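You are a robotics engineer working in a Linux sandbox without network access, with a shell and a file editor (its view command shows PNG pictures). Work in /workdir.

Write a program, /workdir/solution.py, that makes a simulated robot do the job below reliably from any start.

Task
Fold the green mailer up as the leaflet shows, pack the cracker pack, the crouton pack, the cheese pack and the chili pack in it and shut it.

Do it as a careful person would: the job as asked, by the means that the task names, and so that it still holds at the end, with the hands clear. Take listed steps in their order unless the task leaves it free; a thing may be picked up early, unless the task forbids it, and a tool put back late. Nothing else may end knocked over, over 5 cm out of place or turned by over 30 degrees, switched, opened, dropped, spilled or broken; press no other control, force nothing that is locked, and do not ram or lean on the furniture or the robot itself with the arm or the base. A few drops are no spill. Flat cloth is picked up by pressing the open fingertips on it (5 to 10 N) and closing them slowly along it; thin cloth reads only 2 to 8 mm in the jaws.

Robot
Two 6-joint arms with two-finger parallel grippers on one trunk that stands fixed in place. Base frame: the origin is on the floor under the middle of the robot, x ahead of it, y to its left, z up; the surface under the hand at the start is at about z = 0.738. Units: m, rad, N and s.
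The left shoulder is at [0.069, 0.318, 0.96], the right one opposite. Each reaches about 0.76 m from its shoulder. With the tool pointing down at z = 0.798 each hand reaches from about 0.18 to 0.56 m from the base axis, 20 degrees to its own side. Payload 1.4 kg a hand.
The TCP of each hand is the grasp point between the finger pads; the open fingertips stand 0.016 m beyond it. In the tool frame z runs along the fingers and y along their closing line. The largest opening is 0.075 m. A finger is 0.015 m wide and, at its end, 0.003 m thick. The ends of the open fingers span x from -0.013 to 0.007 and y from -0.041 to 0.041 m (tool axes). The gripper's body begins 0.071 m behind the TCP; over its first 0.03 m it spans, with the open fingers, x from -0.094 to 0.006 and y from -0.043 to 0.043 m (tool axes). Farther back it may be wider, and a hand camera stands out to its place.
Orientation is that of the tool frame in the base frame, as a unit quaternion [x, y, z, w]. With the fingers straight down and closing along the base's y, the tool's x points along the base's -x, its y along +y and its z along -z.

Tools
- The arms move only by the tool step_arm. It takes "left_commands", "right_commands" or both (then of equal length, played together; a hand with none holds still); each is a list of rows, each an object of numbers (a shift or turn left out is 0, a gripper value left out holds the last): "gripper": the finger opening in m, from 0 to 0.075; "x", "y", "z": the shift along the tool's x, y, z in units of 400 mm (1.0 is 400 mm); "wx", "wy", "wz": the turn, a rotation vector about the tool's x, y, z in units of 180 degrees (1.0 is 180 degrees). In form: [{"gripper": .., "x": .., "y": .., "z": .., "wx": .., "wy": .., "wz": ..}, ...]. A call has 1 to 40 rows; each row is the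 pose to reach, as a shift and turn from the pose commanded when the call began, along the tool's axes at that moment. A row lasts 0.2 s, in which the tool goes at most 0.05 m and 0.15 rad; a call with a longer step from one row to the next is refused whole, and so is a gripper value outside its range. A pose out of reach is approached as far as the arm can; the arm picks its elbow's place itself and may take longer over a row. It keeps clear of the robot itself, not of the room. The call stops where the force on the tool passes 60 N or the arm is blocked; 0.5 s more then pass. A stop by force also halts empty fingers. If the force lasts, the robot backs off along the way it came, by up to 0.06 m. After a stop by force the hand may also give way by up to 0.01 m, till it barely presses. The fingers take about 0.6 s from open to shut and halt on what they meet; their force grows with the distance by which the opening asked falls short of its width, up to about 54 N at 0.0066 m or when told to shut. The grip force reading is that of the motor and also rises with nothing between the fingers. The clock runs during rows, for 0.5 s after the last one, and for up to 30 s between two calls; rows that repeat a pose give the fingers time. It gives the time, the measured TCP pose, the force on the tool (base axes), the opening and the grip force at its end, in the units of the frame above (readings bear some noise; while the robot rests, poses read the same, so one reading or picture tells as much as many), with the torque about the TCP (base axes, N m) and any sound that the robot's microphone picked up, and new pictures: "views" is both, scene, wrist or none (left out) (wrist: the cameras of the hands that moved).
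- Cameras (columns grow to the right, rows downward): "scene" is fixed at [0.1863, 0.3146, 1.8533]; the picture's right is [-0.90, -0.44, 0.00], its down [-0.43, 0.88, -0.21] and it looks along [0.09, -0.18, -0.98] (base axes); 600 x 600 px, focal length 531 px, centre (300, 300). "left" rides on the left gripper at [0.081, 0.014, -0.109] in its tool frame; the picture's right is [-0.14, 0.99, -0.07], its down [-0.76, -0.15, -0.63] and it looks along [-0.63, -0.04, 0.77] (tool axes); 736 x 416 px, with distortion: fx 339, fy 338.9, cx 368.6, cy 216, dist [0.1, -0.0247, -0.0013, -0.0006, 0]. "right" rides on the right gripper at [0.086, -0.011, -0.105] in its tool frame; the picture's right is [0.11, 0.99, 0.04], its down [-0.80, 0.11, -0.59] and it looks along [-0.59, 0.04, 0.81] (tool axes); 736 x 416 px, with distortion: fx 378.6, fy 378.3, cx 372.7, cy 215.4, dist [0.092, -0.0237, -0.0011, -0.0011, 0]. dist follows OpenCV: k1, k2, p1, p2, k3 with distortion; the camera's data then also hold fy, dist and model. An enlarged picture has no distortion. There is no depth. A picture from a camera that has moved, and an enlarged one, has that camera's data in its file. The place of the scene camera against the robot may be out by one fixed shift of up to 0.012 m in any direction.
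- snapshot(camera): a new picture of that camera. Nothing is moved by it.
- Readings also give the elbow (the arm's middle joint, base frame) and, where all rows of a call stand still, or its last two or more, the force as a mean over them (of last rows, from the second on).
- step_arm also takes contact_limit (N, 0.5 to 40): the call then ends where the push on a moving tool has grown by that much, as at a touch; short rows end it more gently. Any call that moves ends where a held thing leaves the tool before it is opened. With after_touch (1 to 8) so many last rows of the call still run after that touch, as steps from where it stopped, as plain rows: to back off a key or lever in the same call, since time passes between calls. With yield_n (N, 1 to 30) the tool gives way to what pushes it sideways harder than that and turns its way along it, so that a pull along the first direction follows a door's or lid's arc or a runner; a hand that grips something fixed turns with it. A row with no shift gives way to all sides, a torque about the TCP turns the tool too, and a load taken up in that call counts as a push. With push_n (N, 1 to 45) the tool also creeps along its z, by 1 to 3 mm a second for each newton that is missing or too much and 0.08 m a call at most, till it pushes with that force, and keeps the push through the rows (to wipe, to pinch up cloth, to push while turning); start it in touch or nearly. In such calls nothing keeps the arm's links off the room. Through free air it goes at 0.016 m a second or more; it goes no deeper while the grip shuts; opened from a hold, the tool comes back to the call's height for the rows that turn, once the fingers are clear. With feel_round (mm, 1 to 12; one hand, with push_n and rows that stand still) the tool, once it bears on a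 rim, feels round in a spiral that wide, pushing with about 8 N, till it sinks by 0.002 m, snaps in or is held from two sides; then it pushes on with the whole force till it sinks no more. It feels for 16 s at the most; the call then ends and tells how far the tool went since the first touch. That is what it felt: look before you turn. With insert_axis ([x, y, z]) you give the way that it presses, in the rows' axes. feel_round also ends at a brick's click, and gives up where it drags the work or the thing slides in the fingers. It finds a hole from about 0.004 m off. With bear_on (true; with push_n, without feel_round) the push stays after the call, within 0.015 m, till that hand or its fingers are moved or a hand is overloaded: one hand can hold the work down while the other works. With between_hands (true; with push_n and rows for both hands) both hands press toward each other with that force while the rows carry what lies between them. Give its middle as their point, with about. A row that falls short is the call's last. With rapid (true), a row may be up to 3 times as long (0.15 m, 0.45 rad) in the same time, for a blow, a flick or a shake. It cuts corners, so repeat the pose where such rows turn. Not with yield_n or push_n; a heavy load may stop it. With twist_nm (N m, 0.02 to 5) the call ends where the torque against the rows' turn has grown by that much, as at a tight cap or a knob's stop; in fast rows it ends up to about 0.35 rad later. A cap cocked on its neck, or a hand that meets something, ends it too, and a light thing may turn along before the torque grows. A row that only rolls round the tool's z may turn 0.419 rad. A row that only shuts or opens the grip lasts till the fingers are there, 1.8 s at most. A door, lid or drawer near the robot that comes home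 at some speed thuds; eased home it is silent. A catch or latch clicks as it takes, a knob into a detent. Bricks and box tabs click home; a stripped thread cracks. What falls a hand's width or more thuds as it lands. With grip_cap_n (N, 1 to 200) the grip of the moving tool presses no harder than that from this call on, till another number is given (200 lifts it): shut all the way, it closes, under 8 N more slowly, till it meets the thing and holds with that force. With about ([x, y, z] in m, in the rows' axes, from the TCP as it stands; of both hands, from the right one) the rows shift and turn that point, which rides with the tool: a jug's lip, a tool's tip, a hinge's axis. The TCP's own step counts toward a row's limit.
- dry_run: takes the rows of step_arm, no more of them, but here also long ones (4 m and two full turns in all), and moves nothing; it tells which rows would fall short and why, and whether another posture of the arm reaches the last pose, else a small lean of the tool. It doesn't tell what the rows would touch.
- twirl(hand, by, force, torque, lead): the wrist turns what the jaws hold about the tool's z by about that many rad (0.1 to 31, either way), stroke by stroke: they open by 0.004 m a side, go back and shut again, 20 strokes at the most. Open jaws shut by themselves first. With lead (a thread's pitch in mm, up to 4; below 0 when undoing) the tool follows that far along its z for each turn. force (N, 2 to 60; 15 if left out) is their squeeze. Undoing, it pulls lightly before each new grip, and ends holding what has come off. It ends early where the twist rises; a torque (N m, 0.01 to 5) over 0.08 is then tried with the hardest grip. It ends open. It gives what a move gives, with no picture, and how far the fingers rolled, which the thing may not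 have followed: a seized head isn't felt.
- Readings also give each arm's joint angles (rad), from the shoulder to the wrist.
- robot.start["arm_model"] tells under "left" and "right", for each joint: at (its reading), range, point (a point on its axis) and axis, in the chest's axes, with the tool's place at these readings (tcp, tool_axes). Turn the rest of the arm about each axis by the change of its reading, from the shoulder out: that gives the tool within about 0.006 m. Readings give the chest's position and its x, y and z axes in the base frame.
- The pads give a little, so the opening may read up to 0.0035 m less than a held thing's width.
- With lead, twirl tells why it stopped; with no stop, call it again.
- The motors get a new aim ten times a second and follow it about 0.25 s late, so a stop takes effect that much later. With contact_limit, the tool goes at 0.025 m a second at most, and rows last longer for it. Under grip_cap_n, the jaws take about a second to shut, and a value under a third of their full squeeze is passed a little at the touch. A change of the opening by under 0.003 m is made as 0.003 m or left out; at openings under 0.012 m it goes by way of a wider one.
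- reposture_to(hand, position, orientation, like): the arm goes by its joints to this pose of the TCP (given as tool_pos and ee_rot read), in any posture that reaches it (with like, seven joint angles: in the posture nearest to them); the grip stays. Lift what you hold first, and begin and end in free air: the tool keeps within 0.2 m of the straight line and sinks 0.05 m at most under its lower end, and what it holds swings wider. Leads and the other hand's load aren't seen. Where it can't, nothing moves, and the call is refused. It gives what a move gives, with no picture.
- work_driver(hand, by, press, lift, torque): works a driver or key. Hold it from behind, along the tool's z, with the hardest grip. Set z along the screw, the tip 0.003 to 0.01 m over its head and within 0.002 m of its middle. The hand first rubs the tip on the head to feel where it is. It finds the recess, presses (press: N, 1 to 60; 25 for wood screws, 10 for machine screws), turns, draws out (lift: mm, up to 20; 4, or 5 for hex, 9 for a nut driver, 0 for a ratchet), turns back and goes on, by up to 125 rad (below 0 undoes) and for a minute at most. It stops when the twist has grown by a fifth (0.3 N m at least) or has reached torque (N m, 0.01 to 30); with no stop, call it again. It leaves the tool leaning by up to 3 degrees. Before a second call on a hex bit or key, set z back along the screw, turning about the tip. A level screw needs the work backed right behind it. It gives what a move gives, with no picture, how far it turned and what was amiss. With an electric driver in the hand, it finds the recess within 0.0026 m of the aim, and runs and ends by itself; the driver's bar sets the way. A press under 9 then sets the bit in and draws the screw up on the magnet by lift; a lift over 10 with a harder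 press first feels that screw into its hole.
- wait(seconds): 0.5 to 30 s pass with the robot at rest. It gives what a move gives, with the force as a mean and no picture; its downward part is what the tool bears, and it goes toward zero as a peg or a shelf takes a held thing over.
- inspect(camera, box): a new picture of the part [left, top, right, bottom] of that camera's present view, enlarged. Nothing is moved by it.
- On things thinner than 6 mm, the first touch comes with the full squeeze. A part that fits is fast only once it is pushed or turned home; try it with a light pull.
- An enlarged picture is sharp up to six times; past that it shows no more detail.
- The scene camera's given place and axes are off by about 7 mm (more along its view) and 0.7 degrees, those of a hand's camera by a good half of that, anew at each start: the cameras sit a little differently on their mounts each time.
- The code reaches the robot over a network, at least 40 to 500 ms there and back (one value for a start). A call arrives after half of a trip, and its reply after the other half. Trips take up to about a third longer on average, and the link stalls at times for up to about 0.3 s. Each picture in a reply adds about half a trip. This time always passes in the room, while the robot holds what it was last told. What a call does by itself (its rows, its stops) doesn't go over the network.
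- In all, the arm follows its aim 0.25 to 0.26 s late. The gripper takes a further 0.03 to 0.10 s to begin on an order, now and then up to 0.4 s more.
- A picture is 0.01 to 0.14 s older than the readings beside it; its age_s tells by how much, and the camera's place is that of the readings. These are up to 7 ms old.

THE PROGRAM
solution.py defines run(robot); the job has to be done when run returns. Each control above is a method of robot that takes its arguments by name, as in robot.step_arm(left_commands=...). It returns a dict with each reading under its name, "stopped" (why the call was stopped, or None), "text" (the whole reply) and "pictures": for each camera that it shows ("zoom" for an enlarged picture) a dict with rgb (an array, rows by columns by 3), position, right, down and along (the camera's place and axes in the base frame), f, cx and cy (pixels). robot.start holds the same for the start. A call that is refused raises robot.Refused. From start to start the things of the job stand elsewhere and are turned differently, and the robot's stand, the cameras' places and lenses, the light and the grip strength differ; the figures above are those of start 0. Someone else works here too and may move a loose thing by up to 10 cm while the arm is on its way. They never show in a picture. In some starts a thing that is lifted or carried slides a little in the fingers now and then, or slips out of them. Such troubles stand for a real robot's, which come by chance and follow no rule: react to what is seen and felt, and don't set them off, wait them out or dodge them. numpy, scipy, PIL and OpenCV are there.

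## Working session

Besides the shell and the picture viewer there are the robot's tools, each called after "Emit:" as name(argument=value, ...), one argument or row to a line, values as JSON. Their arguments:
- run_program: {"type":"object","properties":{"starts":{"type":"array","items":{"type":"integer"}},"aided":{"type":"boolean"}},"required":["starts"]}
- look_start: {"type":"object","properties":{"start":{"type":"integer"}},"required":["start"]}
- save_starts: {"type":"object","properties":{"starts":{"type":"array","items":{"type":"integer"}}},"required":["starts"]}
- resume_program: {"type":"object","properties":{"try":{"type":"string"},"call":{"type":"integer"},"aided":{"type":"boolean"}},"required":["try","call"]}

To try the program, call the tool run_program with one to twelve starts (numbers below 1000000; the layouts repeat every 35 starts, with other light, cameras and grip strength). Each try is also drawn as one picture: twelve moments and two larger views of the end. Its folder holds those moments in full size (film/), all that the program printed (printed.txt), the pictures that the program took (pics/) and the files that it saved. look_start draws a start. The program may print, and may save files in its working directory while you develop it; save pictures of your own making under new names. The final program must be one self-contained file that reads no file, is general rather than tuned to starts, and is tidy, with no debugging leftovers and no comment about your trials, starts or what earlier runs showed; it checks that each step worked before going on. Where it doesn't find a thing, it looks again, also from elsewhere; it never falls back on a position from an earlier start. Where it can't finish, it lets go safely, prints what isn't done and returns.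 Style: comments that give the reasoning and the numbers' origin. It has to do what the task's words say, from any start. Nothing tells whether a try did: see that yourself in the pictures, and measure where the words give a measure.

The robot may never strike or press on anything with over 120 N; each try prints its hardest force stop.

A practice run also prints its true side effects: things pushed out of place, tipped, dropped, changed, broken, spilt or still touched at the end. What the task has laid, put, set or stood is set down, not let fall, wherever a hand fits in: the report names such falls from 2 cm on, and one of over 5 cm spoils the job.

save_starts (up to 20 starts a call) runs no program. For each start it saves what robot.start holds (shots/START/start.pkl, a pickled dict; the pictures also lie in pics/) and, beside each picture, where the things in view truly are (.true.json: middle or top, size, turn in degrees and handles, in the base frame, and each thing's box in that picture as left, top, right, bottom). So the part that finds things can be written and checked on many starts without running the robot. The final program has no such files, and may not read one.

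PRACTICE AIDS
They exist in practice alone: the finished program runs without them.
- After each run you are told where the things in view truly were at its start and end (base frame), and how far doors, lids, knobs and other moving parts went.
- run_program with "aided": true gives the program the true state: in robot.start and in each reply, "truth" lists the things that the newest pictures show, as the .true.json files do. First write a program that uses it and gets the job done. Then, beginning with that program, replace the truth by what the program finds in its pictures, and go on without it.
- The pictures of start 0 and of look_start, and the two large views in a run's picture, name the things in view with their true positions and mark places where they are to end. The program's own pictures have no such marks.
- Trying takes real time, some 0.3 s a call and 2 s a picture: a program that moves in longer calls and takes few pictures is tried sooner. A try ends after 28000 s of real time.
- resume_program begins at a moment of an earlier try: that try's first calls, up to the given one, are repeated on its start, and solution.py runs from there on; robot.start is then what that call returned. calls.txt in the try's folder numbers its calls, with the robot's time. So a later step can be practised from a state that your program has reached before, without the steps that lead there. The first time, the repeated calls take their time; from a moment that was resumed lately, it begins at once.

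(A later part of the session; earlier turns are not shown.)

```bash
cd /workdir && cat src/b_vision.py
```

```text
# ---------------------------------------------------------------- seeing the mailer

class View:
    """A picture without distortion, with its camera and its pixels sorted by colour."""

    def __init__(self, picture, arm=None):
        self.lens = np.array([[picture["f"], 0, picture["cx"] - 0.5],
                              [0, picture.get("fy", picture["f"]), picture["cy"] - 0.5],
                              [0, 0, 1]])
        self.rgb = np.ascontiguousarray(picture["rgb"], np.uint8)
        if picture.get("dist") is not None:
            self.rgb = cv2.undistort(self.rgb, self.lens, np.array(picture["dist"], float))
        self.arm = arm
        self.given = (arm and arm.read, 1000 * np.array(picture["position"]),
                      np.array([picture["right"], picture["down"], picture["along"]]).T)
        self.place_camera()
        # Of their summed channels, the board has about 0.12 more green than red, and the table
        # and the board's cut edges at least 0.14 more red than blue. What is neither (the
        # robot, above all) may hide anything and so tells nothing.
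        red, green, blue = cv2.split(cv2.GaussianBlur(self.rgb.astype(np.float32), (0, 0), 0.7))
        total = red + green + blue + 20
        warmth = (red - blue) / total
        greenness = (green - red) / total * ((warmth < 0.17) & (green > blue))
        board = np.median(np.append(greenness[greenness > 0.065], 0.12))
        self.mask = np.float32(np.clip((greenness / board - 0.25) / 0.3, 0, 1))
        known = ((self.mask > 0.5) | (warmth > 0.07)).astype(np.uint8)
        known = cv2.erode(cv2.dilate(known, np.ones((5, 5))), np.ones((7, 7)))
        self.free = np.float32(total > 25)
        for part in hand_shape(arm.width, 4) if arm else ():
            tip, axes = arm.place()
            cv2.fillPoly(self.free, [cv2.convexHull(np.int32(self.pixels(tip + part @ axes.T)))], 0)
        self.known = known * self.free

    def place_camera(self):
        self.position, self.axes = self.arm.camera(*self.given) if self.arm else self.given[1:]

    def pixels(self, points):
        local = (points - self.position) @ self.axes
        depth = np.maximum(local[..., 2:], 10)
        return local[..., :2] / depth * np.diag(self.lens)[:2] + self.lens[:2, 2]

    def spot(self, pixel, height):
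        """The point at this height that a pixel shows."""
        ray = self.axes @ np.linalg.solve(self.lens, (*pixel, 1))
        return self.position + ray * (height - self.position[2]) / min(ray[2], -1e-3)

    def tints(self):
        """Which pixels have the table's colour, and which a pack's.

        In log colour ratios, the wood, grey things and their blends lie within 0.05 of one
        line, and the packs' yellow, orange, red and blue 0.15 to 1 away from it."""
        logs = np.log(cv2.GaussianBlur(self.rgb.astype(np.float32), (0, 0), 1) + 10)
        ratios = logs[..., :2] - logs[..., 1:]
        wood = np.median(np.vstack([ratios[(self.known > 0) & (self.mask < 0.1)], [0.25, 0.25]]), 0)
        share = np.clip(ratios @ wood / (wood @ wood), 0, 1.15)
        vivid = np.linalg.norm(ratios - share[..., None] * wood, axis=-1) > 0.125
        return np.float32(share > 0.6), np.float32(vivid & (self.mask < 0.3)) * self.free

    def sample(self, image, points):
        """The image's values at a grid of points; 0 outside the picture."""
        return cv2.remap(image, self.pixels(points).astype(np.float32), None, cv2.INTER_LINEAR)


def blank_panels():
    """The die-cut as measured in pictures of the flat blank: for each panel its parent, the
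    way it extends from its crease, the crease's distance that way, and its outline. X runs
    along the mailer to its right and Y toward the lid, from the middle of its floor."""
    def both(*half):
        return list(half) + [(-x, y) for x, y in reversed(half)]

    panels = {
        "floor": (None, None, None, both((103.2, -64), (103.2, 64))),
        "front wall": ("floor", (0, -1), 64, both(
            (100, -64), (100, -126.4), (11, -126.4), (9.5, -121), (4, -116))),
        "back wall": ("floor", (0, 1), 64, both((100, 64), (100, 127.1))),
        "lid": ("back wall", (0, 1), 127.1, both((92.2, 127.1), (92.2, 251.7))),
        "tuck flap": ("lid", (0, 1), 251.7, both(
            (87.7, 251.7), (87.7, 290), (82, 302.5), (69, 309.6))),
    }
    ear = [(100, 66.3), (155, 66.3), (159.5, 71.7), (159.5, 109), (134, 123), (100, 125.3)]
    for side, word in SIDE_NAME.items():
        for name, parent, crease, outline in (
                ("front ear", "front wall", 100, [(x, -y) for x, y in ear]),
                ("back ear", "back wall", 100, ear),
                ("outer wall", "floor", 103.2,
                 [(103.2, -65.3), (166.3, -65.3), (166.3, 65.3), (103.2, 65.3)]),
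                ("wall top", word + " outer wall", 166.3,
                 [(166.3, -63), (173.1, -61), (173.1, 61), (166.3, 63)]),
                ("inner wall", word + " wall top", 173.1,
                 [(173.1, -61), (233.8, -58), (233.8, 58), (173.1, 61)]),
                ("lid wing", "lid", 92.2,
                 [(92.2, 130), (102, 131.8), (109.3, 135.5), (120, 144), (130, 156), (146, 182),
                  (146, 226.5), (92.2, 246)])):
            panels[word + " " + name] = (parent, (side, 0), crease,
                                         [(side * x, y) for x, y in outline])
    return panels


BOARD = 3.0
PANELS = blank_panels()
OUTLINES = [np.array([(x, y, 0) for x, y in panel[3]], float) for panel in PANELS.values()]
CORNERS = np.concatenate(OUTLINES)
PANEL_MAP = np.full((701, 701), -1, np.int32)    # the panel at each mm of the flat blank
for _index, _outline in enumerate(OUTLINES):
    cv2.fillPoly(PANEL_MAP, [np.int32(16 * (_outline[:, :2] + 350))], _index, shift=4)


def panel_at(points):
    cells = np.clip(points[..., :2] + 350.5, 0, 700).astype(int)
    return PANEL_MAP[cells[..., 1], cells[..., 0]]


def cut_edges():
    """The cut edges in short pieces, and the slots: their panels, corners and outward directions."""
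    names, pieces = list(PANELS), []
    for index, outline in enumerate(OUTLINES):
        sense = np.sign(cv2.contourArea(np.float32(outline[:, :2]), oriented=True))
        for a, b in zip(outline, np.roll(outline, -1, 0)):
            length = np.linalg.norm(b - a)
            out = sense * np.cross(b - a, UP) / length
            marks = np.linspace(a, b, int(length / 10) + 2)
            for c, d in zip(marks, marks[1:]):
                other = panel_at((c + d) / 2 + 2 * out)
                if other < 0 or not (PANELS[names[other]][0] == names[index]
                                     or PANELS[names[index]][0] == names[other]):
                    half = UP * BOARD / 2
                    pieces.append((index, [c - half, d - half, d + half, c + half], out))
    slot = np.array([(94.9, 21, 1.5), (98.5, 21, 1.5), (98.5, 46.3, 1.5), (94.9, 46.3, 1.5)])
    pieces += [(0, slot * (x, y, 1), UP) for x in (-1, 1) for y in (-1, 1)]
    return [np.array(column) for column in zip(*pieces)]


EDGE_PANEL, EDGE_CORNERS, EDGE_OUT = cut_edges()
STANCE = ("x", "y", "yaw")
POSE = ("x", "y", "z", "roll", "pitch", "yaw")


class Thing(dict):
    """The values that describe a thing (z is the table's height), found by drawing it as a
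    view would show it and comparing that with the view's mask."""

    def __missing__(self, name):
        return 0.0

    def but(self, changes):
        return type(self)({**self, **changes})

    @property
    def axes(self):
        return rx(self["roll"]) @ ry(self["pitch"]) @ rz(self["yaw"])

    def at(self, *point):
        """A point of the thing's frame (Z from the table) in the base frame."""
        return np.array([self["x"], self["y"], self["z"]]) + self.axes @ point

    def local(self, point):
        return (point - self.at(0, 0, 0)) @ self.axes

    def aim(self, point, axes, force=(0, 0, 0), **more):
        """An aim given in the thing's frame."""
        return Aim(self.at(*point), self.axes @ axes, self.axes @ force, **more)

    def misfit(self, views, blur):
        """The difference between drawing and pictures, smoothed over blur pixels."""
        parts = []
        for view in views:
            gap = (self.draw(view) - view.mask) * view.known
            gap = cv2.resize(gap, None, fx=1 / blur, fy=1 / blur, interpolation=cv2.INTER_AREA)
            parts.append(blur * cv2.GaussianBlur(gap, (0, 0), 1).ravel())
        return np.concatenate(parts)

    def mismatch(self, views, blur=2):
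        """About the number of pixels that the drawing gets wrong."""
        return float(np.sum(self.misfit(views, blur) ** 2))

    def scanned(self, views, choices, blur=3):
        """This thing with that one of the choices of changes that the views bear out best."""
        return min(map(self.but, choices), key=lambda thing: thing.mismatch(views, blur))

    def fitted(self, views, names, blurs=(8, 4, 2)):
        """This thing with the named values fitted to the views, from coarse to fine."""
        # Each unit moves the outline by about a millimetre.
        units = np.array([0.3 if name in POSE[3:] else 1.0 for name in names])
        best = self

        def moved(by):
            return best.but({name: best[name] + d for name, d in zip(names, by * units)})

        for blur in blurs:
            gap = best.misfit(views, blur)
            for _ in range(8):
                slopes = np.array([moved(d).misfit(views, blur) - moved(-d).misfit(views, blur)
                                   for d in np.eye(len(names)) * blur / 4]) / (blur / 2)
                # The damping leaves alone what the views don't show.
                step = -np.linalg.solve(slopes @ slopes.T + np.eye(len(names)) / blur, slopes @ gap)
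                trials = [(thing.misfit(views, blur), thing)
                          for thing in (moved(step * gain) for gain in (0.5, 1, 2))]
                trial_gap, trial = min(trials, key=lambda pair: pair[0] @ pair[0])
                if trial_gap @ trial_gap >= gap @ gap:
                    break
                gap, best = trial_gap, trial
                if np.abs(step).max() < blur / 10:
                    break
        return best


class Mailer(Thing):
    """The mailer's pose and, under each panel's name, how far its crease is folded."""

    def frames(self):
        """For each panel, the turn and shift that take the flat blank's points to it."""
        frames = {"floor": (self.axes, self.at(0, 0, BOARD / 2))}
        for name, (parent, way, crease, _) in list(PANELS.items())[1:]:
            axes, shift = frames[parent]
            pivot = crease * np.array([*way, 0])
            folded = axes @ turn(np.radians(self[name]) * np.array([way[1], -way[0], 0]))
            frames[name] = (folded, shift + (axes - folded) @ pivot)
        return frames

    def draw(self, view):
        """1 where the view would show the green faces, else 0."""
        axes, shifts = map(np.array, zip(*self.frames().values()))
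        eyes = np.einsum("pi,pij->pj", view.position - shifts, axes)
        image = np.zeros(view.mask.shape, np.uint8)
        for outline, frame, shift, eye in zip(OUTLINES, axes, shifts, eyes):
            for face in (-BOARD / 2, BOARD / 2):
                corners = view.pixels((outline + face * UP) @ frame.T + shift)
                cv2.fillPoly(image, [np.int32(16 * corners)], 1, shift=4)
        # Cut edges are tan. One shows if it faces the camera and no panel lies between.
        quads = EDGE_CORNERS @ axes[EDGE_PANEL].transpose(0, 2, 1) + shifts[EDGE_PANEL, None]
        facing = np.sum((eyes[EDGE_PANEL] - EDGE_CORNERS.mean(1)) * EDGE_OUT, 1) > 0
        quads = quads[facing]
        middles = (quads.mean(1) - shifts[:, None]) @ axes
        rays = eyes[:, None] - middles
        share = -middles[..., 2] / (rays[..., 2] + 1e-9)
        panels = np.arange(len(axes))[:, None]
        covered = panel_at(middles + share[..., None] * rays) == panels
        hidden = (covered & (share > 0) & (share < 1) & (EDGE_PANEL[facing] != panels)).any(0)
        if not hidden.all():
            cv2.fillPoly(image, np.int32(16 * view.pixels(quads[~hidden])), 0, shift=4)
        return image


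CELL = 5.0                             # of the maps of the table seen from above


def table_grid(height):
    x, y = np.meshgrid(np.arange(-150, 1100, CELL), np.arange(-750, 950, CELL))
    return np.dstack([x, y, np.full_like(x, height)])


def find_blank(view, height):
    """Searches the whole table for the flat blank; None if the view shows too little of it."""
    grid = table_grid(height)
    votes = view.sample((2 * view.mask - 1) * view.known, grid)
    reach = int(350 / CELL)
    x, y = np.meshgrid(*[CELL * np.arange(-reach, reach + 1)] * 2)
    found = []
    for yaw in range(-270, 90, 4):
        shape = np.float32(panel_at(np.dstack([x, y, 0 * x]) @ rz(yaw)) >= 0)
        pattern = 2 * shape - cv2.dilate(shape, np.ones((7, 7)))
        _, score, _, (column, row) = cv2.minMaxLoc(cv2.matchTemplate(votes, pattern, cv2.TM_CCORR))
        found.append((score / np.abs(pattern).sum(), yaw, *grid[row + reach, column + reach]))
    score, yaw, x, y, z = max(found)
    return Mailer(x=x, y=y, z=z, yaw=yaw) if score > 0.35 else None


def sight_blank(view, guess):
    """The flat blank's place and axes in the camera's frame; None if it doesn't fit well."""
    for start in (guess, None):
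        start = start or find_blank(view, guess["z"])
        if start:
            seen = start.fitted([view], STANCE, (16,)).fitted([view], POSE)
            area = np.sum(seen.draw(view) * view.known)
            if area > 15000 and np.sum(seen.draw(view) * view.known * (1 - view.mask)) < 0.04 * area:
                return (seen.at(0, 0, 0) - view.position) @ view.axes, view.axes.T @ seen.axes
    return None


def calibrate(arms, batches):
    """Sets the arms' errors so that all sightings of a batch agree on one blank, lying level.

    A batch is a list of (view, place, axes) as sight_blank gives them. Returns the last blank."""
    def seen(view, place, axes):
        view.place_camera()
        return view.position + view.axes @ place, view.axes @ axes

    def gaps(values):
        for arm, error in zip(arms, np.split(values[:count], 2)):
            arm.error = error * ERROR_SIZE
        rows = [values[:count]]
        for batch, (x, y, yaw) in zip(batches, values[count + 1:].reshape(-1, 3)):
            for place, axes in (seen(*sighting) for sighting in batch):
                # One sighting is good to about 1 mm and 0.2 degrees; wild ones count less.
                gap = np.r_[place - (x, y, values[count]), turn_of(axes @ rz(-yaw)) / 0.0035]
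                rows.append(gap / (1 + gap @ gap / 25) ** 0.25)
        return np.concatenate(rows)

    count = 2 * len(ERROR_SIZE)
    firsts = [seen(*batch[0]) for batch in batches]
    start = np.concatenate([arm.error / ERROR_SIZE for arm in arms] + [firsts[0][0][2:]]
                           + [(*place[:2], heading(axes[:, 0])) for place, axes in firsts])
    values = start + least_squares(lambda d: gaps(start + d), 0 * start, method="lm",
                                   ftol=1e-3).x
    gaps(values)
    return Mailer(x=values[-3], y=values[-2], z=values[count], yaw=wrap(values[-1] + 90) - 90)


# ---------------------------------------------------------------- seeing the table and the packs

PACK_HEIGHT = 17.0                     # all four, within 2 mm


class Pack(Thing):
    """A pack lying flat, its length along its X."""

    def draw(self, view):
        corners = np.array([self.at(x * self["length"], y * self["width"], z) for x in (-0.5, 0.5)
                            for y in (-0.5, 0.5) for z in (0, PACK_HEIGHT)])
        hull = cv2.convexHull(np.int32(16 * view.pixels(corners)))
        return cv2.fillPoly(np.zeros(view.mask.shape, np.uint8), [hull], 1, shift=4)


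def outlines_of(mask):
    return cv2.findContours(np.uint8(mask), cv2.RETR_EXTERNAL, cv2.CHAIN_APPROX_NONE)[0]


def pack_around(points, height):
    """The smallest pack that covers these points of the table."""
    (x, y), (a, b), yaw = cv2.minAreaRect(np.float32(points)[:, :2].copy())
    return Pack(x=x, y=y, z=height, yaw=yaw + 90 * (b > a), length=max(a, b), width=min(a, b))


def packs_in(view, height):
    """The packs that a near view shows whole."""
    vivid = cv2.morphologyEx(view.tints()[1], cv2.MORPH_OPEN, np.ones((3, 3)))
    packs = []
    for outline in outlines_of(cv2.morphologyEx(vivid, cv2.MORPH_CLOSE, np.ones((5, 5)))):
        hull = cv2.convexHull(outline)
        pack = pack_around([view.spot(pixel, height + PACK_HEIGHT) for pixel in hull[:, 0]], height)
        if 25 < pack["width"] and pack["length"] < 130:
            blob = copy(view)
            blob.mask, blob.known = cv2.fillPoly(0 * vivid, [hull], 1), view.free
            pack = pack.fitted([blob], STANCE + ("length", "width"), (4, 2))
            if pack["width"] > pack["length"]:
                pack.update(length=pack["width"], width=pack["length"], yaw=pack["yaw"] + 90)
            if (45 < pack["length"] < 90 and 30 < pack["width"] < 58
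                    and pack.mismatch([blob]) < 0.06 * blob.mask.sum()):
                packs.append(pack)
    return packs


class Table:
    """A map of the table: where it is bare, and where things of a pack's colour and size lie."""

    def __init__(self, views, blank):
        self.grid = table_grid(blank["z"])
        total, top, vivid = np.zeros((3, *self.grid.shape[:2]))
        for view in views:
            # Steep, near views count most; the scene camera, which is uncalibrated, least.
            away = view.position - self.grid
            weight = (away[..., 2] / np.sum(away ** 2, -1) * 400) ** 2 * (1 if view.arm else 0.01)
            wood, bright = view.tints()
            total += weight * view.sample(view.free, self.grid)
            top += weight * view.sample(np.maximum(wood, bright) * view.free, self.grid)
            vivid += weight * view.sample(bright, self.grid + UP * PACK_HEIGHT / 2)
        covered = np.uint8(panel_at(blank.local(self.grid)) >= 0) | (vivid > 0.4 * total)
        self.top = cv2.morphologyEx(np.uint8(top > 0.6 * total) | covered, cv2.MORPH_CLOSE,
                                    np.ones((5, 5)))
        self.packs = []
        for outline in outlines_of(cv2.morphologyEx(np.uint8(vivid > 0.4 * total), cv2.MORPH_CLOSE,
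                                                    np.ones((3, 3)))):
            pack = pack_around(self.grid[outline[:, 0, 1], outline[:, 0, 0]], blank["z"])
            near = np.linalg.norm(self.grid - pack.at(0, 0, 0), axis=-1)
            if (20 < pack["width"] and 35 < pack["length"] < 125 and self.top[near < 70].mean() > 0.6
                    and np.linalg.norm(blank.local(pack.at(0, 0, 0))) < 620):
                self.packs.append(pack)
                self.top[near < pack["width"] / 2] = 1
        self.find_strip(total > 0, blank)

    def find_strip(self, seen, blank):
        """The widest free strip before the robot: from the table's edge to the leaflet."""
        middle = blank.at(0, 60, 0)
        others = self.grid[seen & (cv2.morphologyEx(1 - self.top, cv2.MORPH_OPEN,
                                                    np.ones((7, 7))) > 0)]
        strips = []
        for yaw in range(-45, 46):
            ahead, aside = ((others - middle) @ rz(yaw)).T[:2]
            ahead = np.append(ahead[np.abs(aside) < 280], (-400, 500))
            near, far = ahead[ahead < 0].max(), ahead[ahead > 0].min()
            strips.append((far - near, yaw, near, far))
        _, self.yaw, near, far = max(strips)
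        self.ahead = rz(self.yaw)[:, 0]
        self.edge, self.leaflet = middle @ self.ahead + (near, far)

    def room(self, points):
        """How far points lie within the table's top."""
        depth = CELL * cv2.distanceTransform(self.top, cv2.DIST_L2, 5)
        cells = np.int32((np.array(points) - self.grid[0, 0]) / CELL + 0.5)
        return depth[cells[..., 1], cells[..., 0]]
```

```bash
cd /workdir && cat src/c_setup.py
```

```text
# ---------------------------------------------------------------- getting ready

CAMERA = np.array([83.0, 0.0, -123.0])           # of a hand: tool axes, from the tip
SIGHT = 30.0       # the angle from the fingers' line at which it sees best between them
NOMINAL_TABLE = 738.0
PACK_GRIP = 4.0    # thin cartons of a few grams: ample to hold them, too little to crush them


def distance(one, other):
    return np.hypot(one["x"] - other["x"], one["y"] - other["y"])


def plan_pushes(blank, goal, table):
    """A few pushes on its edges that bring the flat blank to the goal: (point, way, poses).

    A fingertip slides on the board as easily as the board on the table, so it can't be dragged.
    Pushed slowly, its middle (60 mm toward the lid) goes along the force, and it turns by the
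    force's lever over the square of its radius of gyration (150 mm). Places are complex here."""
    def pose_of(thing):
        return complex(*thing.at(0, 60, 0)[:2]), np.exp(1j * np.radians(thing["yaw"]))

    def miss(place, spin):
        return np.hypot(abs(place - end), 170 * np.angle(spin / end_spin))

    edges = [(233.8, 180), (233.8 + 50j, 180), (205 + 59.5j, -90), (205 - 59.5j, 90),
             (159.5 + 95j, 180), (159.5 - 95j, 180), (30 - 126.4j, 90), (85 - 126.4j, 90),
             (146 + 205j, 180), (87.7 + 278j, 180), (45 + 309.6j, -90)]
    edges += [(-np.conj(point), 180 - normal) for point, normal in edges]
    points, ways = np.array([(point - 60j, np.exp(1j * np.radians(normal + slant)))
                             for point, normal in edges for slant in (-14, 0, 14)]).T[..., None]
    curl = (np.conj(points) * ways).imag / 150 ** 2 + 1e-9
    spins = np.exp(1j * curl * np.r_[0:40:8, 40:161:15] / abs(ways + 1j * curl * points))
    shifts = ways * (spins - 1) / (1j * curl)
    hull = cv2.convexHull(np.float32(CORNERS[:, :2]))[:, 0] @ (1, 1j) - 60j
    ahead = np.exp(-1j * np.radians(table.yaw))
    (end, end_spin), start = pose_of(goal), pose_of(blank)
    # It may come within 5 mm of the leaflet, or stay as near as it is.
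    limit = max(table.leaflet - 5, ((start[0] + start[1] * hull) * ahead).real.max() + 1)
    beam, best = [(*start, [])], (miss(*start), [])
    for depth in range(1, 7):
        place, spin = np.array([state[:2] for state in beam]).T[..., None, None]
        place, spin = place + spin * shifts, spin * spins
        finger = place + spin * (points - 12 * ways)
        depth_of = (finger * ahead).real
        allowed = ((finger.real > 205) & (depth_of < table.leaflet - 60)
                   & ((place * ahead).real > table.edge + 70)
                   & (((place[..., None] + spin[..., None] * hull) * ahead).real.max(-1) < limit))
        # All through a push, one arm reaches the finger's place, either on the table or off it.
        allowed = np.any([np.logical_and.accumulate(
            allowed & ground & (abs(abs(finger - shoulder) - 392) < 182), -1)
            for shoulder in (60 + 300j, 60 - 300j)
            for ground in (depth_of > table.edge + 15, depth_of < table.edge - 35)], 0)
        misses = np.where(allowed, miss(place, spin), np.inf)
        misses[..., 0] = np.inf
        order = np.argsort(misses, None)[:np.isfinite(misses).sum()]
        if not len(order):
            break
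        kinds = (np.round(place / 20) + 1000 * np.round(np.angle(spin) / 0.1)).flat[order]
        kept = order[np.sort(np.unique(kinds, return_index=True)[1])[:150]]
        beam = [(place[b, k, n], spin[b, k, n], beam[b][2] + [(k, place[b, k, :n + 1], spin[b, k, :n + 1])])
                for b, k, n in zip(*np.unravel_index(kept, misses.shape))]
        # One more push has to gain 7 mm, and a miss of 8 mm is as good as none.
        best = min(best, (max(miss(*beam[0][:2]), 8) + 7 * depth, beam[0][2]), key=lambda plan: plan[0])
    return [(np.array([points[k, 0].real, points[k, 0].imag + 60, 0]),
             np.array([ways[k, 0].real, ways[k, 0].imag, 0]),
             [blank.but(dict(x=p.real, y=p.imag, yaw=np.angle(s, deg=True)))
              for p, s in zip(places - 60j * turns, turns)]) for k, places, turns in best[1]]


class Bench:
    """The robot at its table: looking, calibrating, and moving the blank and the packs about."""

    def __init__(self, robot):
        self.rig = Rig(robot)
        self.arms = self.rig.arms
        self.mailer = Mailer(x=400, z=NOMINAL_TABLE, yaw=-90)    # only where to look at first
        self.table, self.batches, self.packs = None, [], []

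    def outlook(self, side, target=None):
        """The hand's place out of the way, from which its camera looks at the target."""
        target = self.mailer.at(0, 0, 30) if target is None else target
        camera = np.array([190.0, -265.0 * side, self.mailer["z"] + 310])
        ray = target - camera
        lean = np.clip(np.degrees(np.arctan2(np.hypot(*ray[:2]), -ray[2])) - SIGHT, 8, 60)
        axes = rz(np.clip(heading(ray), -80, 80)) @ ry(-lean) @ downward(180)
        return Aim(camera - axes @ CAMERA, axes, grip=75, swing=True, pace=40)

    def withdraw(self, target=None, sides=(LEFT, RIGHT)):
        self.rig.move({side: [self.outlook(side, target)] * 2 for side in sides})
        for side in sides:
            self.rig.anchor(side)

    def lookout(self, side, bearing):
        """A high place from which the hand's camera sweeps the table at a bearing outward."""
        axes = rz(-side * bearing) @ downward(180)
        return Aim(self.arms[side].shoulder - 215 * axes[:, 0] + 20 * UP, axes, grip=75, swing=True, pace=40)

    def locate_blank(self):
        """Finds the flat blank anew, with whichever camera shows it."""
        for side, bearing in ((0, 0), (LEFT, -35), (RIGHT, -35), (LEFT, 15), (RIGHT, 15)):
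            if side:
                self.rig.move({side: [self.lookout(side, bearing)], -side: [self.lookout(-side, 15)]})
            view = self.rig.view(side) if side else self.rig.overview()
            blank = find_blank(view, self.mailer["z"])
            if blank:
                self.mailer = blank.fitted([view], STANCE)
                return
        raise Trouble("the flat mailer is nowhere to be seen")

    def sighting_places(self, side, count):
        """Places from which the hand's camera sees the blank, in postures far apart."""
        arm, dice, aims = self.arms[side], np.random.default_rng(len(self.batches)), []
        bearing = heading(self.mailer.at(0, 0, 0) - arm.shoulder)
        for lean, tilt, roll, x, y, reach in dice.uniform((-10, -45, -95, -50, 0, 250),
                                                          (40, 45, 95, 50, 90, 420), (600, 6)):
            axes = rz(bearing) @ ry(-lean) @ rx(tilt) @ downward(180 + roll)
            ray = axes @ (-sin(SIGHT), 0, cos(SIGHT))
            camera = self.mailer.at(x, y, 0) - reach * ray
            aim = Aim(camera - axes @ CAMERA, axes, grip=75, swing=True, pace=40)
            wrist = aim.tip - axes @ WRIST_TO_TIP
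            # Well over the table, and clear of the leaflet, the robot's chest and the other arm.
            if (ray[2] < -0.62 and aim.tip[2] > self.mailer["z"] + 90 and arm.margin(aim) > 0.1
                    and all(200 < p[0] < 580 and side * p[1] < 190 for p in (aim.tip, camera, wrist))):
                aims.append(aim)
        postures = np.array([arm.command(aim) for aim in aims]) * (2, 2, 1.5, 1.5, 1.5, 0.7)
        chosen = [0]
        while len(chosen) < count:
            chosen.append(np.linalg.norm(postures[:, None] - postures[chosen], axis=-1).min(1).argmax())
        return [aims[i] for i in sorted(chosen, key=lambda i: postures[i, 5])]

    def calibrate(self, count):
        """Learns both arms' errors from pictures of the flat blank, which it also locates."""
        for _ in range(3):
            views = []
            for side in (LEFT, RIGHT):
                self.rig.go(-side, self.lookout(-side, 45))
                for aim in self.sighting_places(side, count):
                    self.rig.go(side, aim, aim)
                    views.append(self.rig.view(side))
            self.rig.go(RIGHT, self.lookout(RIGHT, 15))
            # The fits are made twice: the second starts so near that it can't go astray.
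            for _ in range(2):
                sightings = [(view, sight_blank(view, self.mailer)) for view in views]
                batch = [(view, *seen) for view, seen in sightings if seen]
                if batch:
                    self.mailer = calibrate(list(self.arms.values()), self.batches + [batch])
            batch = [(view, place, axes) for view, place, axes in batch
                     if np.linalg.norm(self.mailer.local(view.position + view.axes @ place)) < 4]
            # They disagree if someone has moved the blank meanwhile.
            if len(batch) >= 0.8 * len(views):
                self.batches.append(batch)
                return views
            self.locate_blank()
        raise Trouble("the hands' cameras don't agree on where the mailer lies")

    def survey(self):
        """Calibrates the arms and maps the table."""
        self.rig.move({side: [self.lookout(side, 15)] for side in self.arms})
        for side in self.arms:
            self.rig.anchor(side)
        self.locate_blank()
        self.table = Table(self.calibrate(8) + self.sweep(), self.mailer)
        self.packs = self.table.packs

    def sweep(self):
        """Views of the whole table."""
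        views = []
        for bearings in ((55, -45), (15, -10), (-25, 25)):
            self.rig.move({side: [self.lookout(side, bearing)] * 2
                           for side, bearing in zip((LEFT, RIGHT), bearings)})
            views += [self.rig.view(side) for side in self.arms]
        return views + [self.rig.overview()]

    def views(self, target=None, span=330):
        """Takes the hands out of the way; from there, their cameras' views of the target."""
        self.withdraw(target)
        return [self.rig.view(side) for side in self.arms]

    # ------------------------------------------------------------ laying the blank out

    def workplace(self):
        """Where the blank is best folded: between the arms, its lid away from them."""
        table, options = self.table, []
        for x in range(300, 500, 5):
            for y in range(-60, 61, 10):
                for yaw in range(-125, -54, 5):
                    blank = self.mailer.but(dict(x=x, y=y, yaw=yaw))
                    ahead = blank.at(0, 0, 0) @ table.ahead + CORNERS @ (table.ahead @ blank.axes)
                    # The floor lies on the table, and so does the fingertip before each edge
                    # that it lifts. The front edge may instead stand clear out over the table's.
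                    lacks = [12 - (table.leaflet - ahead.max()), (225 - blank.at(0, -126, 0)[0]) / 2]
                    lacks += [15 - (blank.at(side * a, b, 0) @ table.ahead - table.edge)
                              for side in (LEFT, RIGHT) for a, b in ((100, -64), (255, -10))]
                    front = blank.at(0, -126, 0) @ table.ahead - table.edge
                    lacks.append(min(30 - front, front + 20))
                    options.append((20 * np.maximum(lacks, 0).sum() + abs(x - 380) + 1.5 * abs(y)
                                    + 4 * abs(yaw + 90), len(options), blank))
        return min(options)[2]

    def nudge_blank(self, point, way, poses):
        """Pushes the blank's edge at this point with a fingertip, so that it takes the poses."""
        def path(side, bearing, lean):
            aims = []
            for pose, back in [(poses[0], 16)] + [(pose, 3) for pose in poses]:
                tip = pose.at(*(point - back * way))
                tip -= 12 * UP * (tip @ self.table.ahead < self.table.edge - 15)   # an overhang droops
                out = heading(tip - self.arms[side].shoulder)
                axes = rz(out) @ ry(-lean) @ rz(-out) @ pose.axes @ downward(heading(way) + bearing)
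                aims.append(Aim(tip, axes, pose.axes @ way * 1.2 * bool(aims) - 2 * UP, pace=9))
            return min(self.arms[side].margin(*aims), 0.2) - lean / 300, side, aims

        # Any side of the fingers may lead but their sloping one, which would ride up.
        _, side, aims = max((path(side, bearing, lean) for side in self.arms for lean in (0, 10, 20)
                             for bearing in (90, -90, 45, -45, 0)), key=lambda option: option[0])
        self.rig.go(-side, self.lookout(-side, 15))
        self.come_down(side, aims[0], *aims)
        self.lift_off(side, 70 * UP)

    def come_down(self, side, *aims, height=90):
        """Brings the hand over the first aim, where the fingers take their opening, and on."""
        self.rig.go(side, aims[0].shifted(height * UP, force=0 * UP, swing=True, pace=40))
        self.rig.go(side, *[aims[0].shifted(10 * UP, force=0 * UP, pace=25)] * 2)
        self.rig.settle(side)
        return self.rig.go(side, *aims)

    def lift_off(self, side, by):
        """Takes the force off where the hand stands, so that it flicks nothing, and leaves."""
        arm = self.arms[side]
        eased = Aim(*arm.place(), grip=arm.aim.grip, pace=10)
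        self.rig.go(side, eased, eased.shifted(by * 0.2), eased.shifted(by, pace=30))

    def find_again(self):
        """Updates the flat blank's pose."""
        views = self.views(self.mailer.at(0, 40, 0))
        guesses = [self.mailer] + [find_blank(view, self.mailer["z"]) for view in views]
        self.mailer = min((guess.fitted(views, STANCE) for guess in guesses if guess),
                          key=lambda blank: blank.mismatch(views))

    def lay_out(self):
        """Clears the workplace of packs and slides the blank there."""
        goal = self.workplace()
        for _ in range(25):
            pushes = plan_pushes(self.mailer, goal, self.table)
            if self.clear_way([pose for push in pushes for pose in push[2]] + [goal],
                              pushes[0][2] if pushes else [self.mailer]):
                self.find_again()
            elif pushes:
                self.nudge_blank(*pushes[0])
                self.find_again()
            else:
                break
        self.calibrate(6)

    # ------------------------------------------------------------ handling the packs

    def grasps(self, pack, side, leans=(20, 10, 30)):
        """The aims that take the pack across its width, with the fingertips 5 mm off the table."""
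        aims = [pack.aim((0, 0, 5), rz(end) @ ry(lean) @ downward(0), grip=75)
                for lean in leans for end in (0, 180)]
        return [aim for aim in aims if self.arms[side].margin(aim, aim.shifted(90 * UP)) > 0.1
                and (aim.tip + aim.axes @ CAMERA)[0] > 190]     # the chest reaches to x = 160

    def nearer_arm(self, pack):
        return LEFT if pack["y"] > 0 else RIGHT

    def reach_for(self, side, tip, **more):
        """An aim at this point with the fingers as steep as the arm's reach lets them be."""
        arm = self.arms[side]
        for lean in range(10, 66, 5):
            aim = Aim(tip, rz(heading(tip - arm.shoulder)) @ ry(-lean) @ downward(180 + side * 80), **more)
            if arm.margin(aim) > 0.05:
                break
        return aim

    def sight_pack(self, pack, side):
        """Updates the pack from the hand's present view; False if that doesn't show it."""
        others = [other for other in self.packs if other is not pack]
        found = [seen for seen in packs_in(self.rig.view(side), pack["z"]) if distance(seen, pack) < 160
                 and all(distance(seen, other) > 35 for other in others)]
        if found:
            pack.update(min(found, key=lambda seen: distance(seen, pack)))
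        return bool(found)

    def draw_near(self, pack, side):
        """Slides a pack that can't be gripped where it lies toward the middle of the arm's reach."""
        way = (self.arms[side].shoulder + (380, 0, 0) - pack.at(0, 0, 0)) * (1, 1, 0)
        way /= np.linalg.norm(way)
        # The leaning fingers are laid over its far edge, which they hook.
        rim = min(np.array([pack["length"], pack["width"]]) / 2 / np.abs(way @ pack.axes + 1e-6)[:2])
        hook = pack.at(0, 0, PACK_HEIGHT - 5) - (rim + 14) * way
        self.rig.go(side, self.reach_for(side, hook + 25 * UP, pace=20),
                    self.reach_for(side, hook, force=-1.5 * UP, pace=6),
                    self.reach_for(side, hook + 90 * way, force=way - 1.5 * UP, pace=8))
        self.lift_off(side, 70 * UP)

    def holds(self, pack, side):
        """Pads and carton give, so the jaws read up to 7 mm less than the pack's width."""
        return -12 < self.arms[side].width - pack["width"] < 5

    def pick(self, pack, side, suits=lambda aim: True):
        """Takes the pack up; returns the hand's aim in the pack's own frame."""
        arm = self.arms[side]
        for _ in range(10):
            grasps = [aim for aim in self.grasps(pack, side) if suits(aim)]
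            over = grasps[0] if grasps else self.reach_for(side, pack.at(0, 0, PACK_HEIGHT), grip=75)
            over = over.shifted(over.axes @ (22, 0, -85))
            self.rig.go(side, replace(over, swing=True), over)
            before = copy(pack)
            if not self.sight_pack(pack, side):
                self.withdraw(pack.at(0, 0, 0), [side])
                if not self.sight_pack(pack, side):
                    raise Trouble("a pack is no longer to be seen")
            if distance(pack, before) > 15 or abs(wrap(pack["yaw"] - before["yaw"], 180)) > 15:
                continue
            grasps = [aim for aim in self.grasps(pack, side) if suits(aim)]
            if not grasps:
                self.draw_near(pack, side)
                continue
            grasp = max(grasps, key=lambda aim: np.trace(aim.axes.T @ over.axes))
            self.rig.go(side, grasp.shifted(30 * UP, swing=True), replace(grasp, pace=10), grasp)
            shut = replace(grasp, grip=0, pace=15)
            self.rig.go(side, shut, grip_cap_n=PACK_GRIP)
            if self.holds(pack, side):
                self.rig.go(side, shut.shifted(30 * UP))
                if self.holds(pack, side):
                    return Aim(pack.local(grasp.tip), pack.axes.T @ grasp.axes)
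            self.set_down(side, shut, 75)
        raise Trouble("a pack won't be picked up")

    def set_down(self, side, aim, opening):
        """Lowers the held pack to this aim till it bears lightly, and lets go."""
        arm = self.arms[side]
        self.rig.go(side, aim.shifted(12 * UP, pace=20), replace(aim, force=-2 * UP, pace=5))
        self.rig.go(side, replace(arm.aim, grip=opening))
        self.rig.go(side, aim.shifted(25 * UP, grip=opening, pace=10))

    def clear_way(self, route, next_poses):
        """Sets the packs that lie near the blank's next poses aside, off all its route.

        Tells whether there were any."""
        def clearance(poses):
            swept = np.any([panel_at(pose.local(grid)) >= 0 for pose in poses], 0)
            return CELL * cv2.distanceTransform(np.uint8(~swept), cv2.DIST_L2, 5)

        grid = self.table.grid
        clear, soon, room = clearance(route), clearance(next_poses), self.table.room(grid)
        near = [pack for pack in self.packs if pack["moves"] < 3
                and soon.flat[np.linalg.norm(grid - pack.at(0, 0, 0), axis=-1).argmin()] < 75]
        for pack in sorted(near, key=lambda pack: pack["x"]):
            side = self.nearer_arm(pack)
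            arm = self.arms[side]
            self.rig.go(-side, self.lookout(-side, 15))
            hold = self.pick(pack, side)
            reach = np.linalg.norm((grid - arm.shoulder)[..., :2], axis=-1)
            lacks = [110 - clear, 2 * (60 - room), 2 * (reach - 520), 2 * (290 - reach), 2 * (280 - grid[..., 0])]
            lacks += [2 * (105 - np.linalg.norm(grid - other.at(0, 0, 0), axis=-1))
                      for other in self.packs if other is not pack]
            cost = 20 * np.maximum(lacks, 0).sum(0) + np.linalg.norm(
                grid[..., :2] - (420, -330 * side), axis=-1)
            spot = grid.reshape(-1, 3)[cost.argmin()]
            yaw = heading(arm.shoulder - spot) - heading(hold.axes[:, 0])
            pack.update(x=spot[0], y=spot[1], yaw=yaw, moves=pack["moves"] + 1)
            aim = pack.aim(hold.tip, hold.axes)
            self.rig.go(side, aim.shifted(40 * UP, swing=True, pace=25))
            self.set_down(side, aim, 75)
            self.rig.go(side, aim.shifted(90 * UP, grip=75))
        return bool(near)
```

```bash
cd /workdir && cat dev/hook.py dev/build.py dev/lg.sh dev/mont.py; for f in g4 g5 g6; do echo "--- $f"; cat dev/$f.py; done; ls runs | tail -5
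```

```text
# ---------------- dev hooks
import pickle, base64, zlib, builtins, time, traceback, sys
np.set_printoptions(precision=1,suppress=True,linewidth=200)
_log=open('log.txt','w')
def log(*a): builtins.print(*a,file=_log,flush=True)
ABBR=lambda n:''.join(w[0] for w in n.split())
class Proxy:
    def __init__(s,r,n=0):
        s.r=r;s.start=r.start;s.Refused=r.Refused;s.n=n;s.T={};s.fresh=[];s.take(r.start)
    def take(s,r):
        s.last=r if 'left_tool_pos' in r else s.last
        t=r.get('truth')
        if t:
            if isinstance(t,dict): t=t.get('things',t)
            for x in t: s.T[x['name']]=x
            s.fresh=[x['name'] for x in t]
    def __getattr__(s,name):
        def f(**k):
            s.n+=1
            try: r=getattr(s.r,name)(**k)
            except s.Refused as e: log('   > REFUSED',s.n,name,str(e)[:150]); raise
            s.take(r)
            if name in('step_arm','reposture_to'):
                for l in r['text'].split('\n'):
                    if l.strip() and not l.startswith(('t:','left_','right_','chest','left joints','right joints')): log('   >',s.n,l[:130])
            return r
        return f
def truth(job,tag=''):
    T=PX.T;m=job.mailer
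    o='%s #%d t=%.0f est(%.1f %.1f %.1f) '%(tag,PX.n,PX.last['t'],m['x'],m['y'],m['yaw'])
    if 'green mailer' in PX.fresh: t=T['green mailer'];o+='d(%.1f %.1f %.1f %.1f) tilt%g '%(t['centre'][0]*1000-m['x'],t['centre'][1]*1000-m['y'],t['foot_top_z'][0]*1000-m['z'],wrap(t['yaw']-m['yaw']),t['tilt'])
    for n in list(PANELS)[1:]:
        k='green mailer '+n;t=T[k]['now'] if k in PX.fresh else None
        if abs(m[n])>1 or abs(t or 0)>1: o+='%s=%s/%.0f '%(ABBR(n),'?' if t is None else '%.0f'%t,m[n])
    log(o)
def hand(job,side,tag=''):
    a=job.arms[side];p,R=a.place();m=job.mailer
    log('  ',tag,a.name[0],'tip',m.local(p),'off',(p-a.aim.tip)@m.axes,'F',np.array(PX.last[a.name+'_ft_force'])@m.axes,'w %.1f'%a.width)
def zoom(job,P=(0,0,40),size=380):
    if not hasattr(job,'_cam'): job._cam=job.rig.overview()
    v=job._cam;p=job.mailer.at(*P);u=v.pixels(p);h=min(size*v.lens[0,0]/((p-v.position)@v.axes[:,2])/2,299);u=np.clip(u,h,600-h)
    PX.inspect(camera='scene',box=[int(u[0]-h),int(u[1]-h),int(u[0]+h),int(u[1]+h)])
def plain(o):
    if isinstance(o,Thing): return ('T',type(o).__name__,dict(o))
    if isinstance(o,View): return ('O','View',dict(lens=o.lens,position=o.position,axes=o.axes))
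    if isinstance(o,(Aim,Arm,Table)): return ('O',type(o).__name__,{k:plain(v) for k,v in vars(o).items() if k!='grid'})
    if isinstance(o,list): return [plain(x) for x in o]
    if isinstance(o,dict): return {k:plain(v) for k,v in o.items()}
    return o
def unplain(o):
    if isinstance(o,tuple) and len(o)==3 and isinstance(o[0],str):
        c=globals()[o[1]]
        if o[0]=='T': return c(o[2])
        x=c.__new__(c);vars(x).update(unplain(o[2]));return x
    if isinstance(o,list): return [unplain(x) for x in o]
    if isinstance(o,dict): return {k:unplain(v) for k,v in o.items()}
    return o
def check(job,name):
    job.rig.wait(.5)
    pickle.dump((PX.n,plain({k:v for k,v in vars(job).items() if k not in('rig','batches')})),open('ck_%s.pkl'%name,'wb'));truth(job,'CK '+name)
def begin(robot,cls):
    global PX
    n,d=pickle.loads(zlib.decompress(base64.b64decode(STATE))) if STATE else (0,None)
    PX=Proxy(robot,n);job=cls(PX)
    if d:
        vars(job).update(unplain(d));job.rig.arms=job.arms;[vars(a).setdefault('trim',np.zeros(6)) for a in job.arms.values()];job.table.grid=table_grid(job.mailer['z'])
    return job
_move=Rig.move
def _m(self,paths,**o):
    for s,p in paths.items():
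        g=[self.arms[s].margin(a) for a in p]
        if min(g)<0: log('   > LIMIT',PX.n+1,SIDE_NAME[s],np.argmin(g),np.degrees(self.arms[s].command(p[int(np.argmin(g))])),sys._getframe(2).f_code.co_name)
    return _move(self,paths,**o)
Rig.move=_m
def overlay(thing,views,name):
    ims=[]
    for v in views:
        d=thing.draw(v);x=v.rgb[...,::-1].copy();x[(d==1)&(v.mask<.5)&(v.known>0)]=(0,0,255);x[(d==0)&(v.mask>.5)&(v.known>0)]=(255,0,0);ims.append(x)
    H=max(i.shape[0] for i in ims);cv2.imwrite('ov_%03d_%s.jpg'%(PX.n,name),np.hstack([np.pad(i,((0,H-i.shape[0]),(0,0),(0,0))) for i in ims]))
def tablemap(job,goal):
    t=job.table;x=np.dstack([t.top*120]*3).astype(np.uint8)
    x[panel_at(job.mailer.local(t.grid))>=0]=(0,160,0);x[panel_at(goal.local(t.grid))>=0]+=np.uint8((100,0,0))
    a=t.grid@t.ahead;x[(abs(a-t.edge)<3)|(abs(a-t.leaflet)<3)]=(0,255,255)
    for p in job.packs: l=abs(p.local(t.grid));x[(l[...,0]<p['length']/2)&(l[...,1]<p['width']/2)]=(0,0,255)
    cv2.imwrite('map.png',x.transpose(1,0,2)[::-1,::-1])
    log('table yaw',t.yaw,'edge %.0f leaflet %.0f'%(t.edge,t.leaflet),'goal',goal['x'],goal['y'],goal['yaw'],'packs',[np.array([p[k] for k in('x','y','yaw','length','width')]).round() for p in job.packs])
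def run(robot):
    job=begin(robot,Job if 'Job' in globals() else Folder);t=time.time()
    try: main(job)
    except Trouble as e: log('TROUBLE',e)
    except Exception: log(traceback.format_exc()[-700:])
    log('real',round(time.time()-t),'cpu',round(time.process_time()))
def trace(job,zooms=(),size=330,P=(0,0,30)):
    """log truth after every move; zoom after moves made by the named functions"""
    mv=Rig.move
    def m(self,paths,**o):
        f=sys._getframe(1);f=f.f_back if f.f_code.co_name in('go','braced') else f
        if f.f_code.co_name=='come_down' and f.f_lineno-f.f_code.co_firstlineno>4: f=f.f_back
        r=mv(self,paths,**o);name=f.f_code.co_name
        if name not in('withdraw','calibrate','come_down','settle','lift_off'):
            s=list(paths)[0];a=job.arms[s];p=a.place()[0];M=job.mailer;T=PX.T
            o='  #%d %s:%d %s tip%s off%s w%.0f '%(PX.n,name,f.f_lineno-f.f_code.co_firstlineno,a.name[0],M.local(p).round().astype(int),((p-a.aim.tip)@M.axes).round().astype(int),a.width)
            o+='F%s '%push(job,s)
            if 'green mailer' in PX.fresh: t=T['green mailer'];d=M.local(np.array(t['centre'])*1000);o+='d(%.0f %.0f %.0f)%s '%(d[0],d[1],wrap(t['yaw']-M['yaw']),' TILT%d'%t['tilt'] if t['tilt'] else '')
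            o+=' '.join('%s=%.0f'%(ABBR(n[13:]),T[n]['now']) for n in sorted(PX.fresh) if abs(T[n].get('now',0))>1)
            log(o.replace('[ ','[').replace('[ ','[').replace('   ',' ').replace('  ',' '))
            if name in zooms: zoom(job,P,size)
        return r
    Rig.move=m
    lk=Folder.look
    def look(self,*a,**k):
        t=time.process_time();v=lk(self,*a,**k);truth(self,'LOOK %.1fs'%(time.process_time()-t));overlay(self.mailer,v,'look');return v
    Folder.look=look
def push(job,s):
    a=job.arms[s];w=1/np.array([170,500,300,40,45,40.]);return (np.linalg.lstsq(a.chain(a.read)[2]*w[:,None],w*JOINT_SPRING*(a.command(a.aim)-a.trim-a.read),rcond=None)[0]@job.mailer.axes).round(1)
import sys,glob,base64,zlib,pickle
# build.py final | build.py exp [run checkpoint]
src=''.join(open(f).read() for f in sorted(glob.glob('src/*.py')))
if sys.argv[1]!='final':
    st=None
    if len(sys.argv)>2:
        r=glob.glob('runs/'+sys.argv[2]+'*')[0];b=open(r+'/ck_%s.pkl'%sys.argv[3],'rb').read();st=base64.b64encode(zlib.compress(b)).decode();print(r,'call',pickle.loads(b)[0])
    src+='STATE=%r\n'%st+open('dev/hook.py').read()+open('dev/%s.py'%sys.argv[1]).read()
open('solution.py','w').write(src.rstrip()+'\n');compile(src,'solution.py','exec')
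#!/bin/bash
# lg.sh [run] : log with runs of the same code line thinned to first and last
r=$(ls -d runs/${1:-}* | tail -1)
awk '{k=$2; if(k==p && $1 ~ /^#/){l=$0} else {if(l!="")print l; l=""; print} p=k} END{if(l!="")print l}' $r/log.txt | cut -c1-${W:-150}
import sys,glob,cv2,numpy as np
# usage: mont.py run pattern cols size [slice]
run=sorted(glob.glob('runs/*'))[-1] if sys.argv[1]=='-' else glob.glob('runs/'+sys.argv[1]+'*')[0]
f=sorted(glob.glob(run+'/'+sys.argv[2]));cols=int(sys.argv[3]);s=int(sys.argv[4])
if len(sys.argv)>5: f=eval('f['+sys.argv[5]+']') if ':' in sys.argv[5] else [f[int(i)] for i in sys.argv[5].split(',')]
ims=[]
for x in f:
    im=cv2.imread(x);im=cv2.resize(im,(s,int(s*im.shape[0]/im.shape[1])),interpolation=cv2.INTER_AREA)
    cv2.putText(im,x.split('/')[-1][:-4],(3,14),0,.5,(0,0,0),3);cv2.putText(im,x.split('/')[-1][:-4],(3,14),0,.5,(0,255,255),1);ims.append(im)
H=max(i.shape[0] for i in ims);ims=[np.pad(i,((0,H-i.shape[0]),(0,0),(0,0))) for i in ims]
while len(ims)%cols: ims.append(0*ims[0])
cv2.imwrite('tmp/z.png',np.vstack([np.hstack(ims[i:i+cols]) for i in range(0,len(ims),cols)]));print(run,len(f))
--- g4
import re
def probe(job,side,aims):
    arm=job.arms[side];start,frame=arm.sent;rows=[]
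    for a in aims:
        tcp=a.tip-a.axes@TCP_TO_TIP
        rows.append(dict(zip(("x","y","z","wx","wy","wz"),map(float,(*(tcp-start)@frame/400,*turn_of(frame.T@a.axes)/np.pi)))))
    return PX.dry_run(**{arm.name+'_commands':rows})['text']
def main(job):
    job.rig.move({LEFT:[Aim(np.array([400,250,900.]),downward(180),swing=True)],RIGHT:[job.lookout(RIGHT,60)]})
    first=1
    for lean in (30,45):
      for y in (0,100,200,300):
        o=[]
        for z in (740,780,820,860,900,940,1000):
            R=ry(-lean)@downward(180);xs=np.arange(300,105,-5.)
            t=probe(job,LEFT,[Aim(np.array([x,y,z])-R@CAMERA,R) for x in xs])
            if first: log(t[:600]);first=0
            m=re.search(r'row (\d+): ([^;]*)',t)
            o.append('%d:%s'%(z,'%d%s'%(xs[int(m[1])-1],'' if 'body' in m[2] else '*') if m else '-'))
        log(lean,y,*o)
--- g5
def main(job):
    job.hold_down(RIGHT,18,30,LOW,20);job.look([LEFT],front_wall=(60,100))
    c=Crease((-25,-64,1.5),(0,-1,0),200);axes=ry(-15)@downward(180)
    def over(a,f): return job.mailer.aim(c.at(a,46,1.5+2.5*sin(a)),axes,f*c.along(a+90),pace=6)
    fw=lambda:'%.1f'%PX.T['green mailer front wall']['now']
    job.come_down(LEFT,over(55,0),height=45)
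    for f,sec in ((5,0),(5,0),(5,0),(5,30),(5,60),(9,0),(14,0)):
        job.rig.go(LEFT,over(80,0),over(100,2),over(120,3.5),over(135,5),over(135,f),over(135,f))
        for _ in range(sec//30): job.rig.wait(30)
        top=fw()
        job.rig.go(LEFT,over(135,5),over(120,3.5),over(100,2),over(85,0),over(70,0),over(60,0))
        log(f,sec,top,fw())
--- g6
def main(job):
    trace(job);side=LEFT;self=job
    job.rig.go(LEFT,*[job.arms[LEFT].aim]*3,grip_cap_n=50);zoom(job);truth(job)
    job.let_go(LEFT);job.look([LEFT]);zoom(job);check(job,'p')
036_start8
037_start8
038_start8
039_start8
040_start8
```

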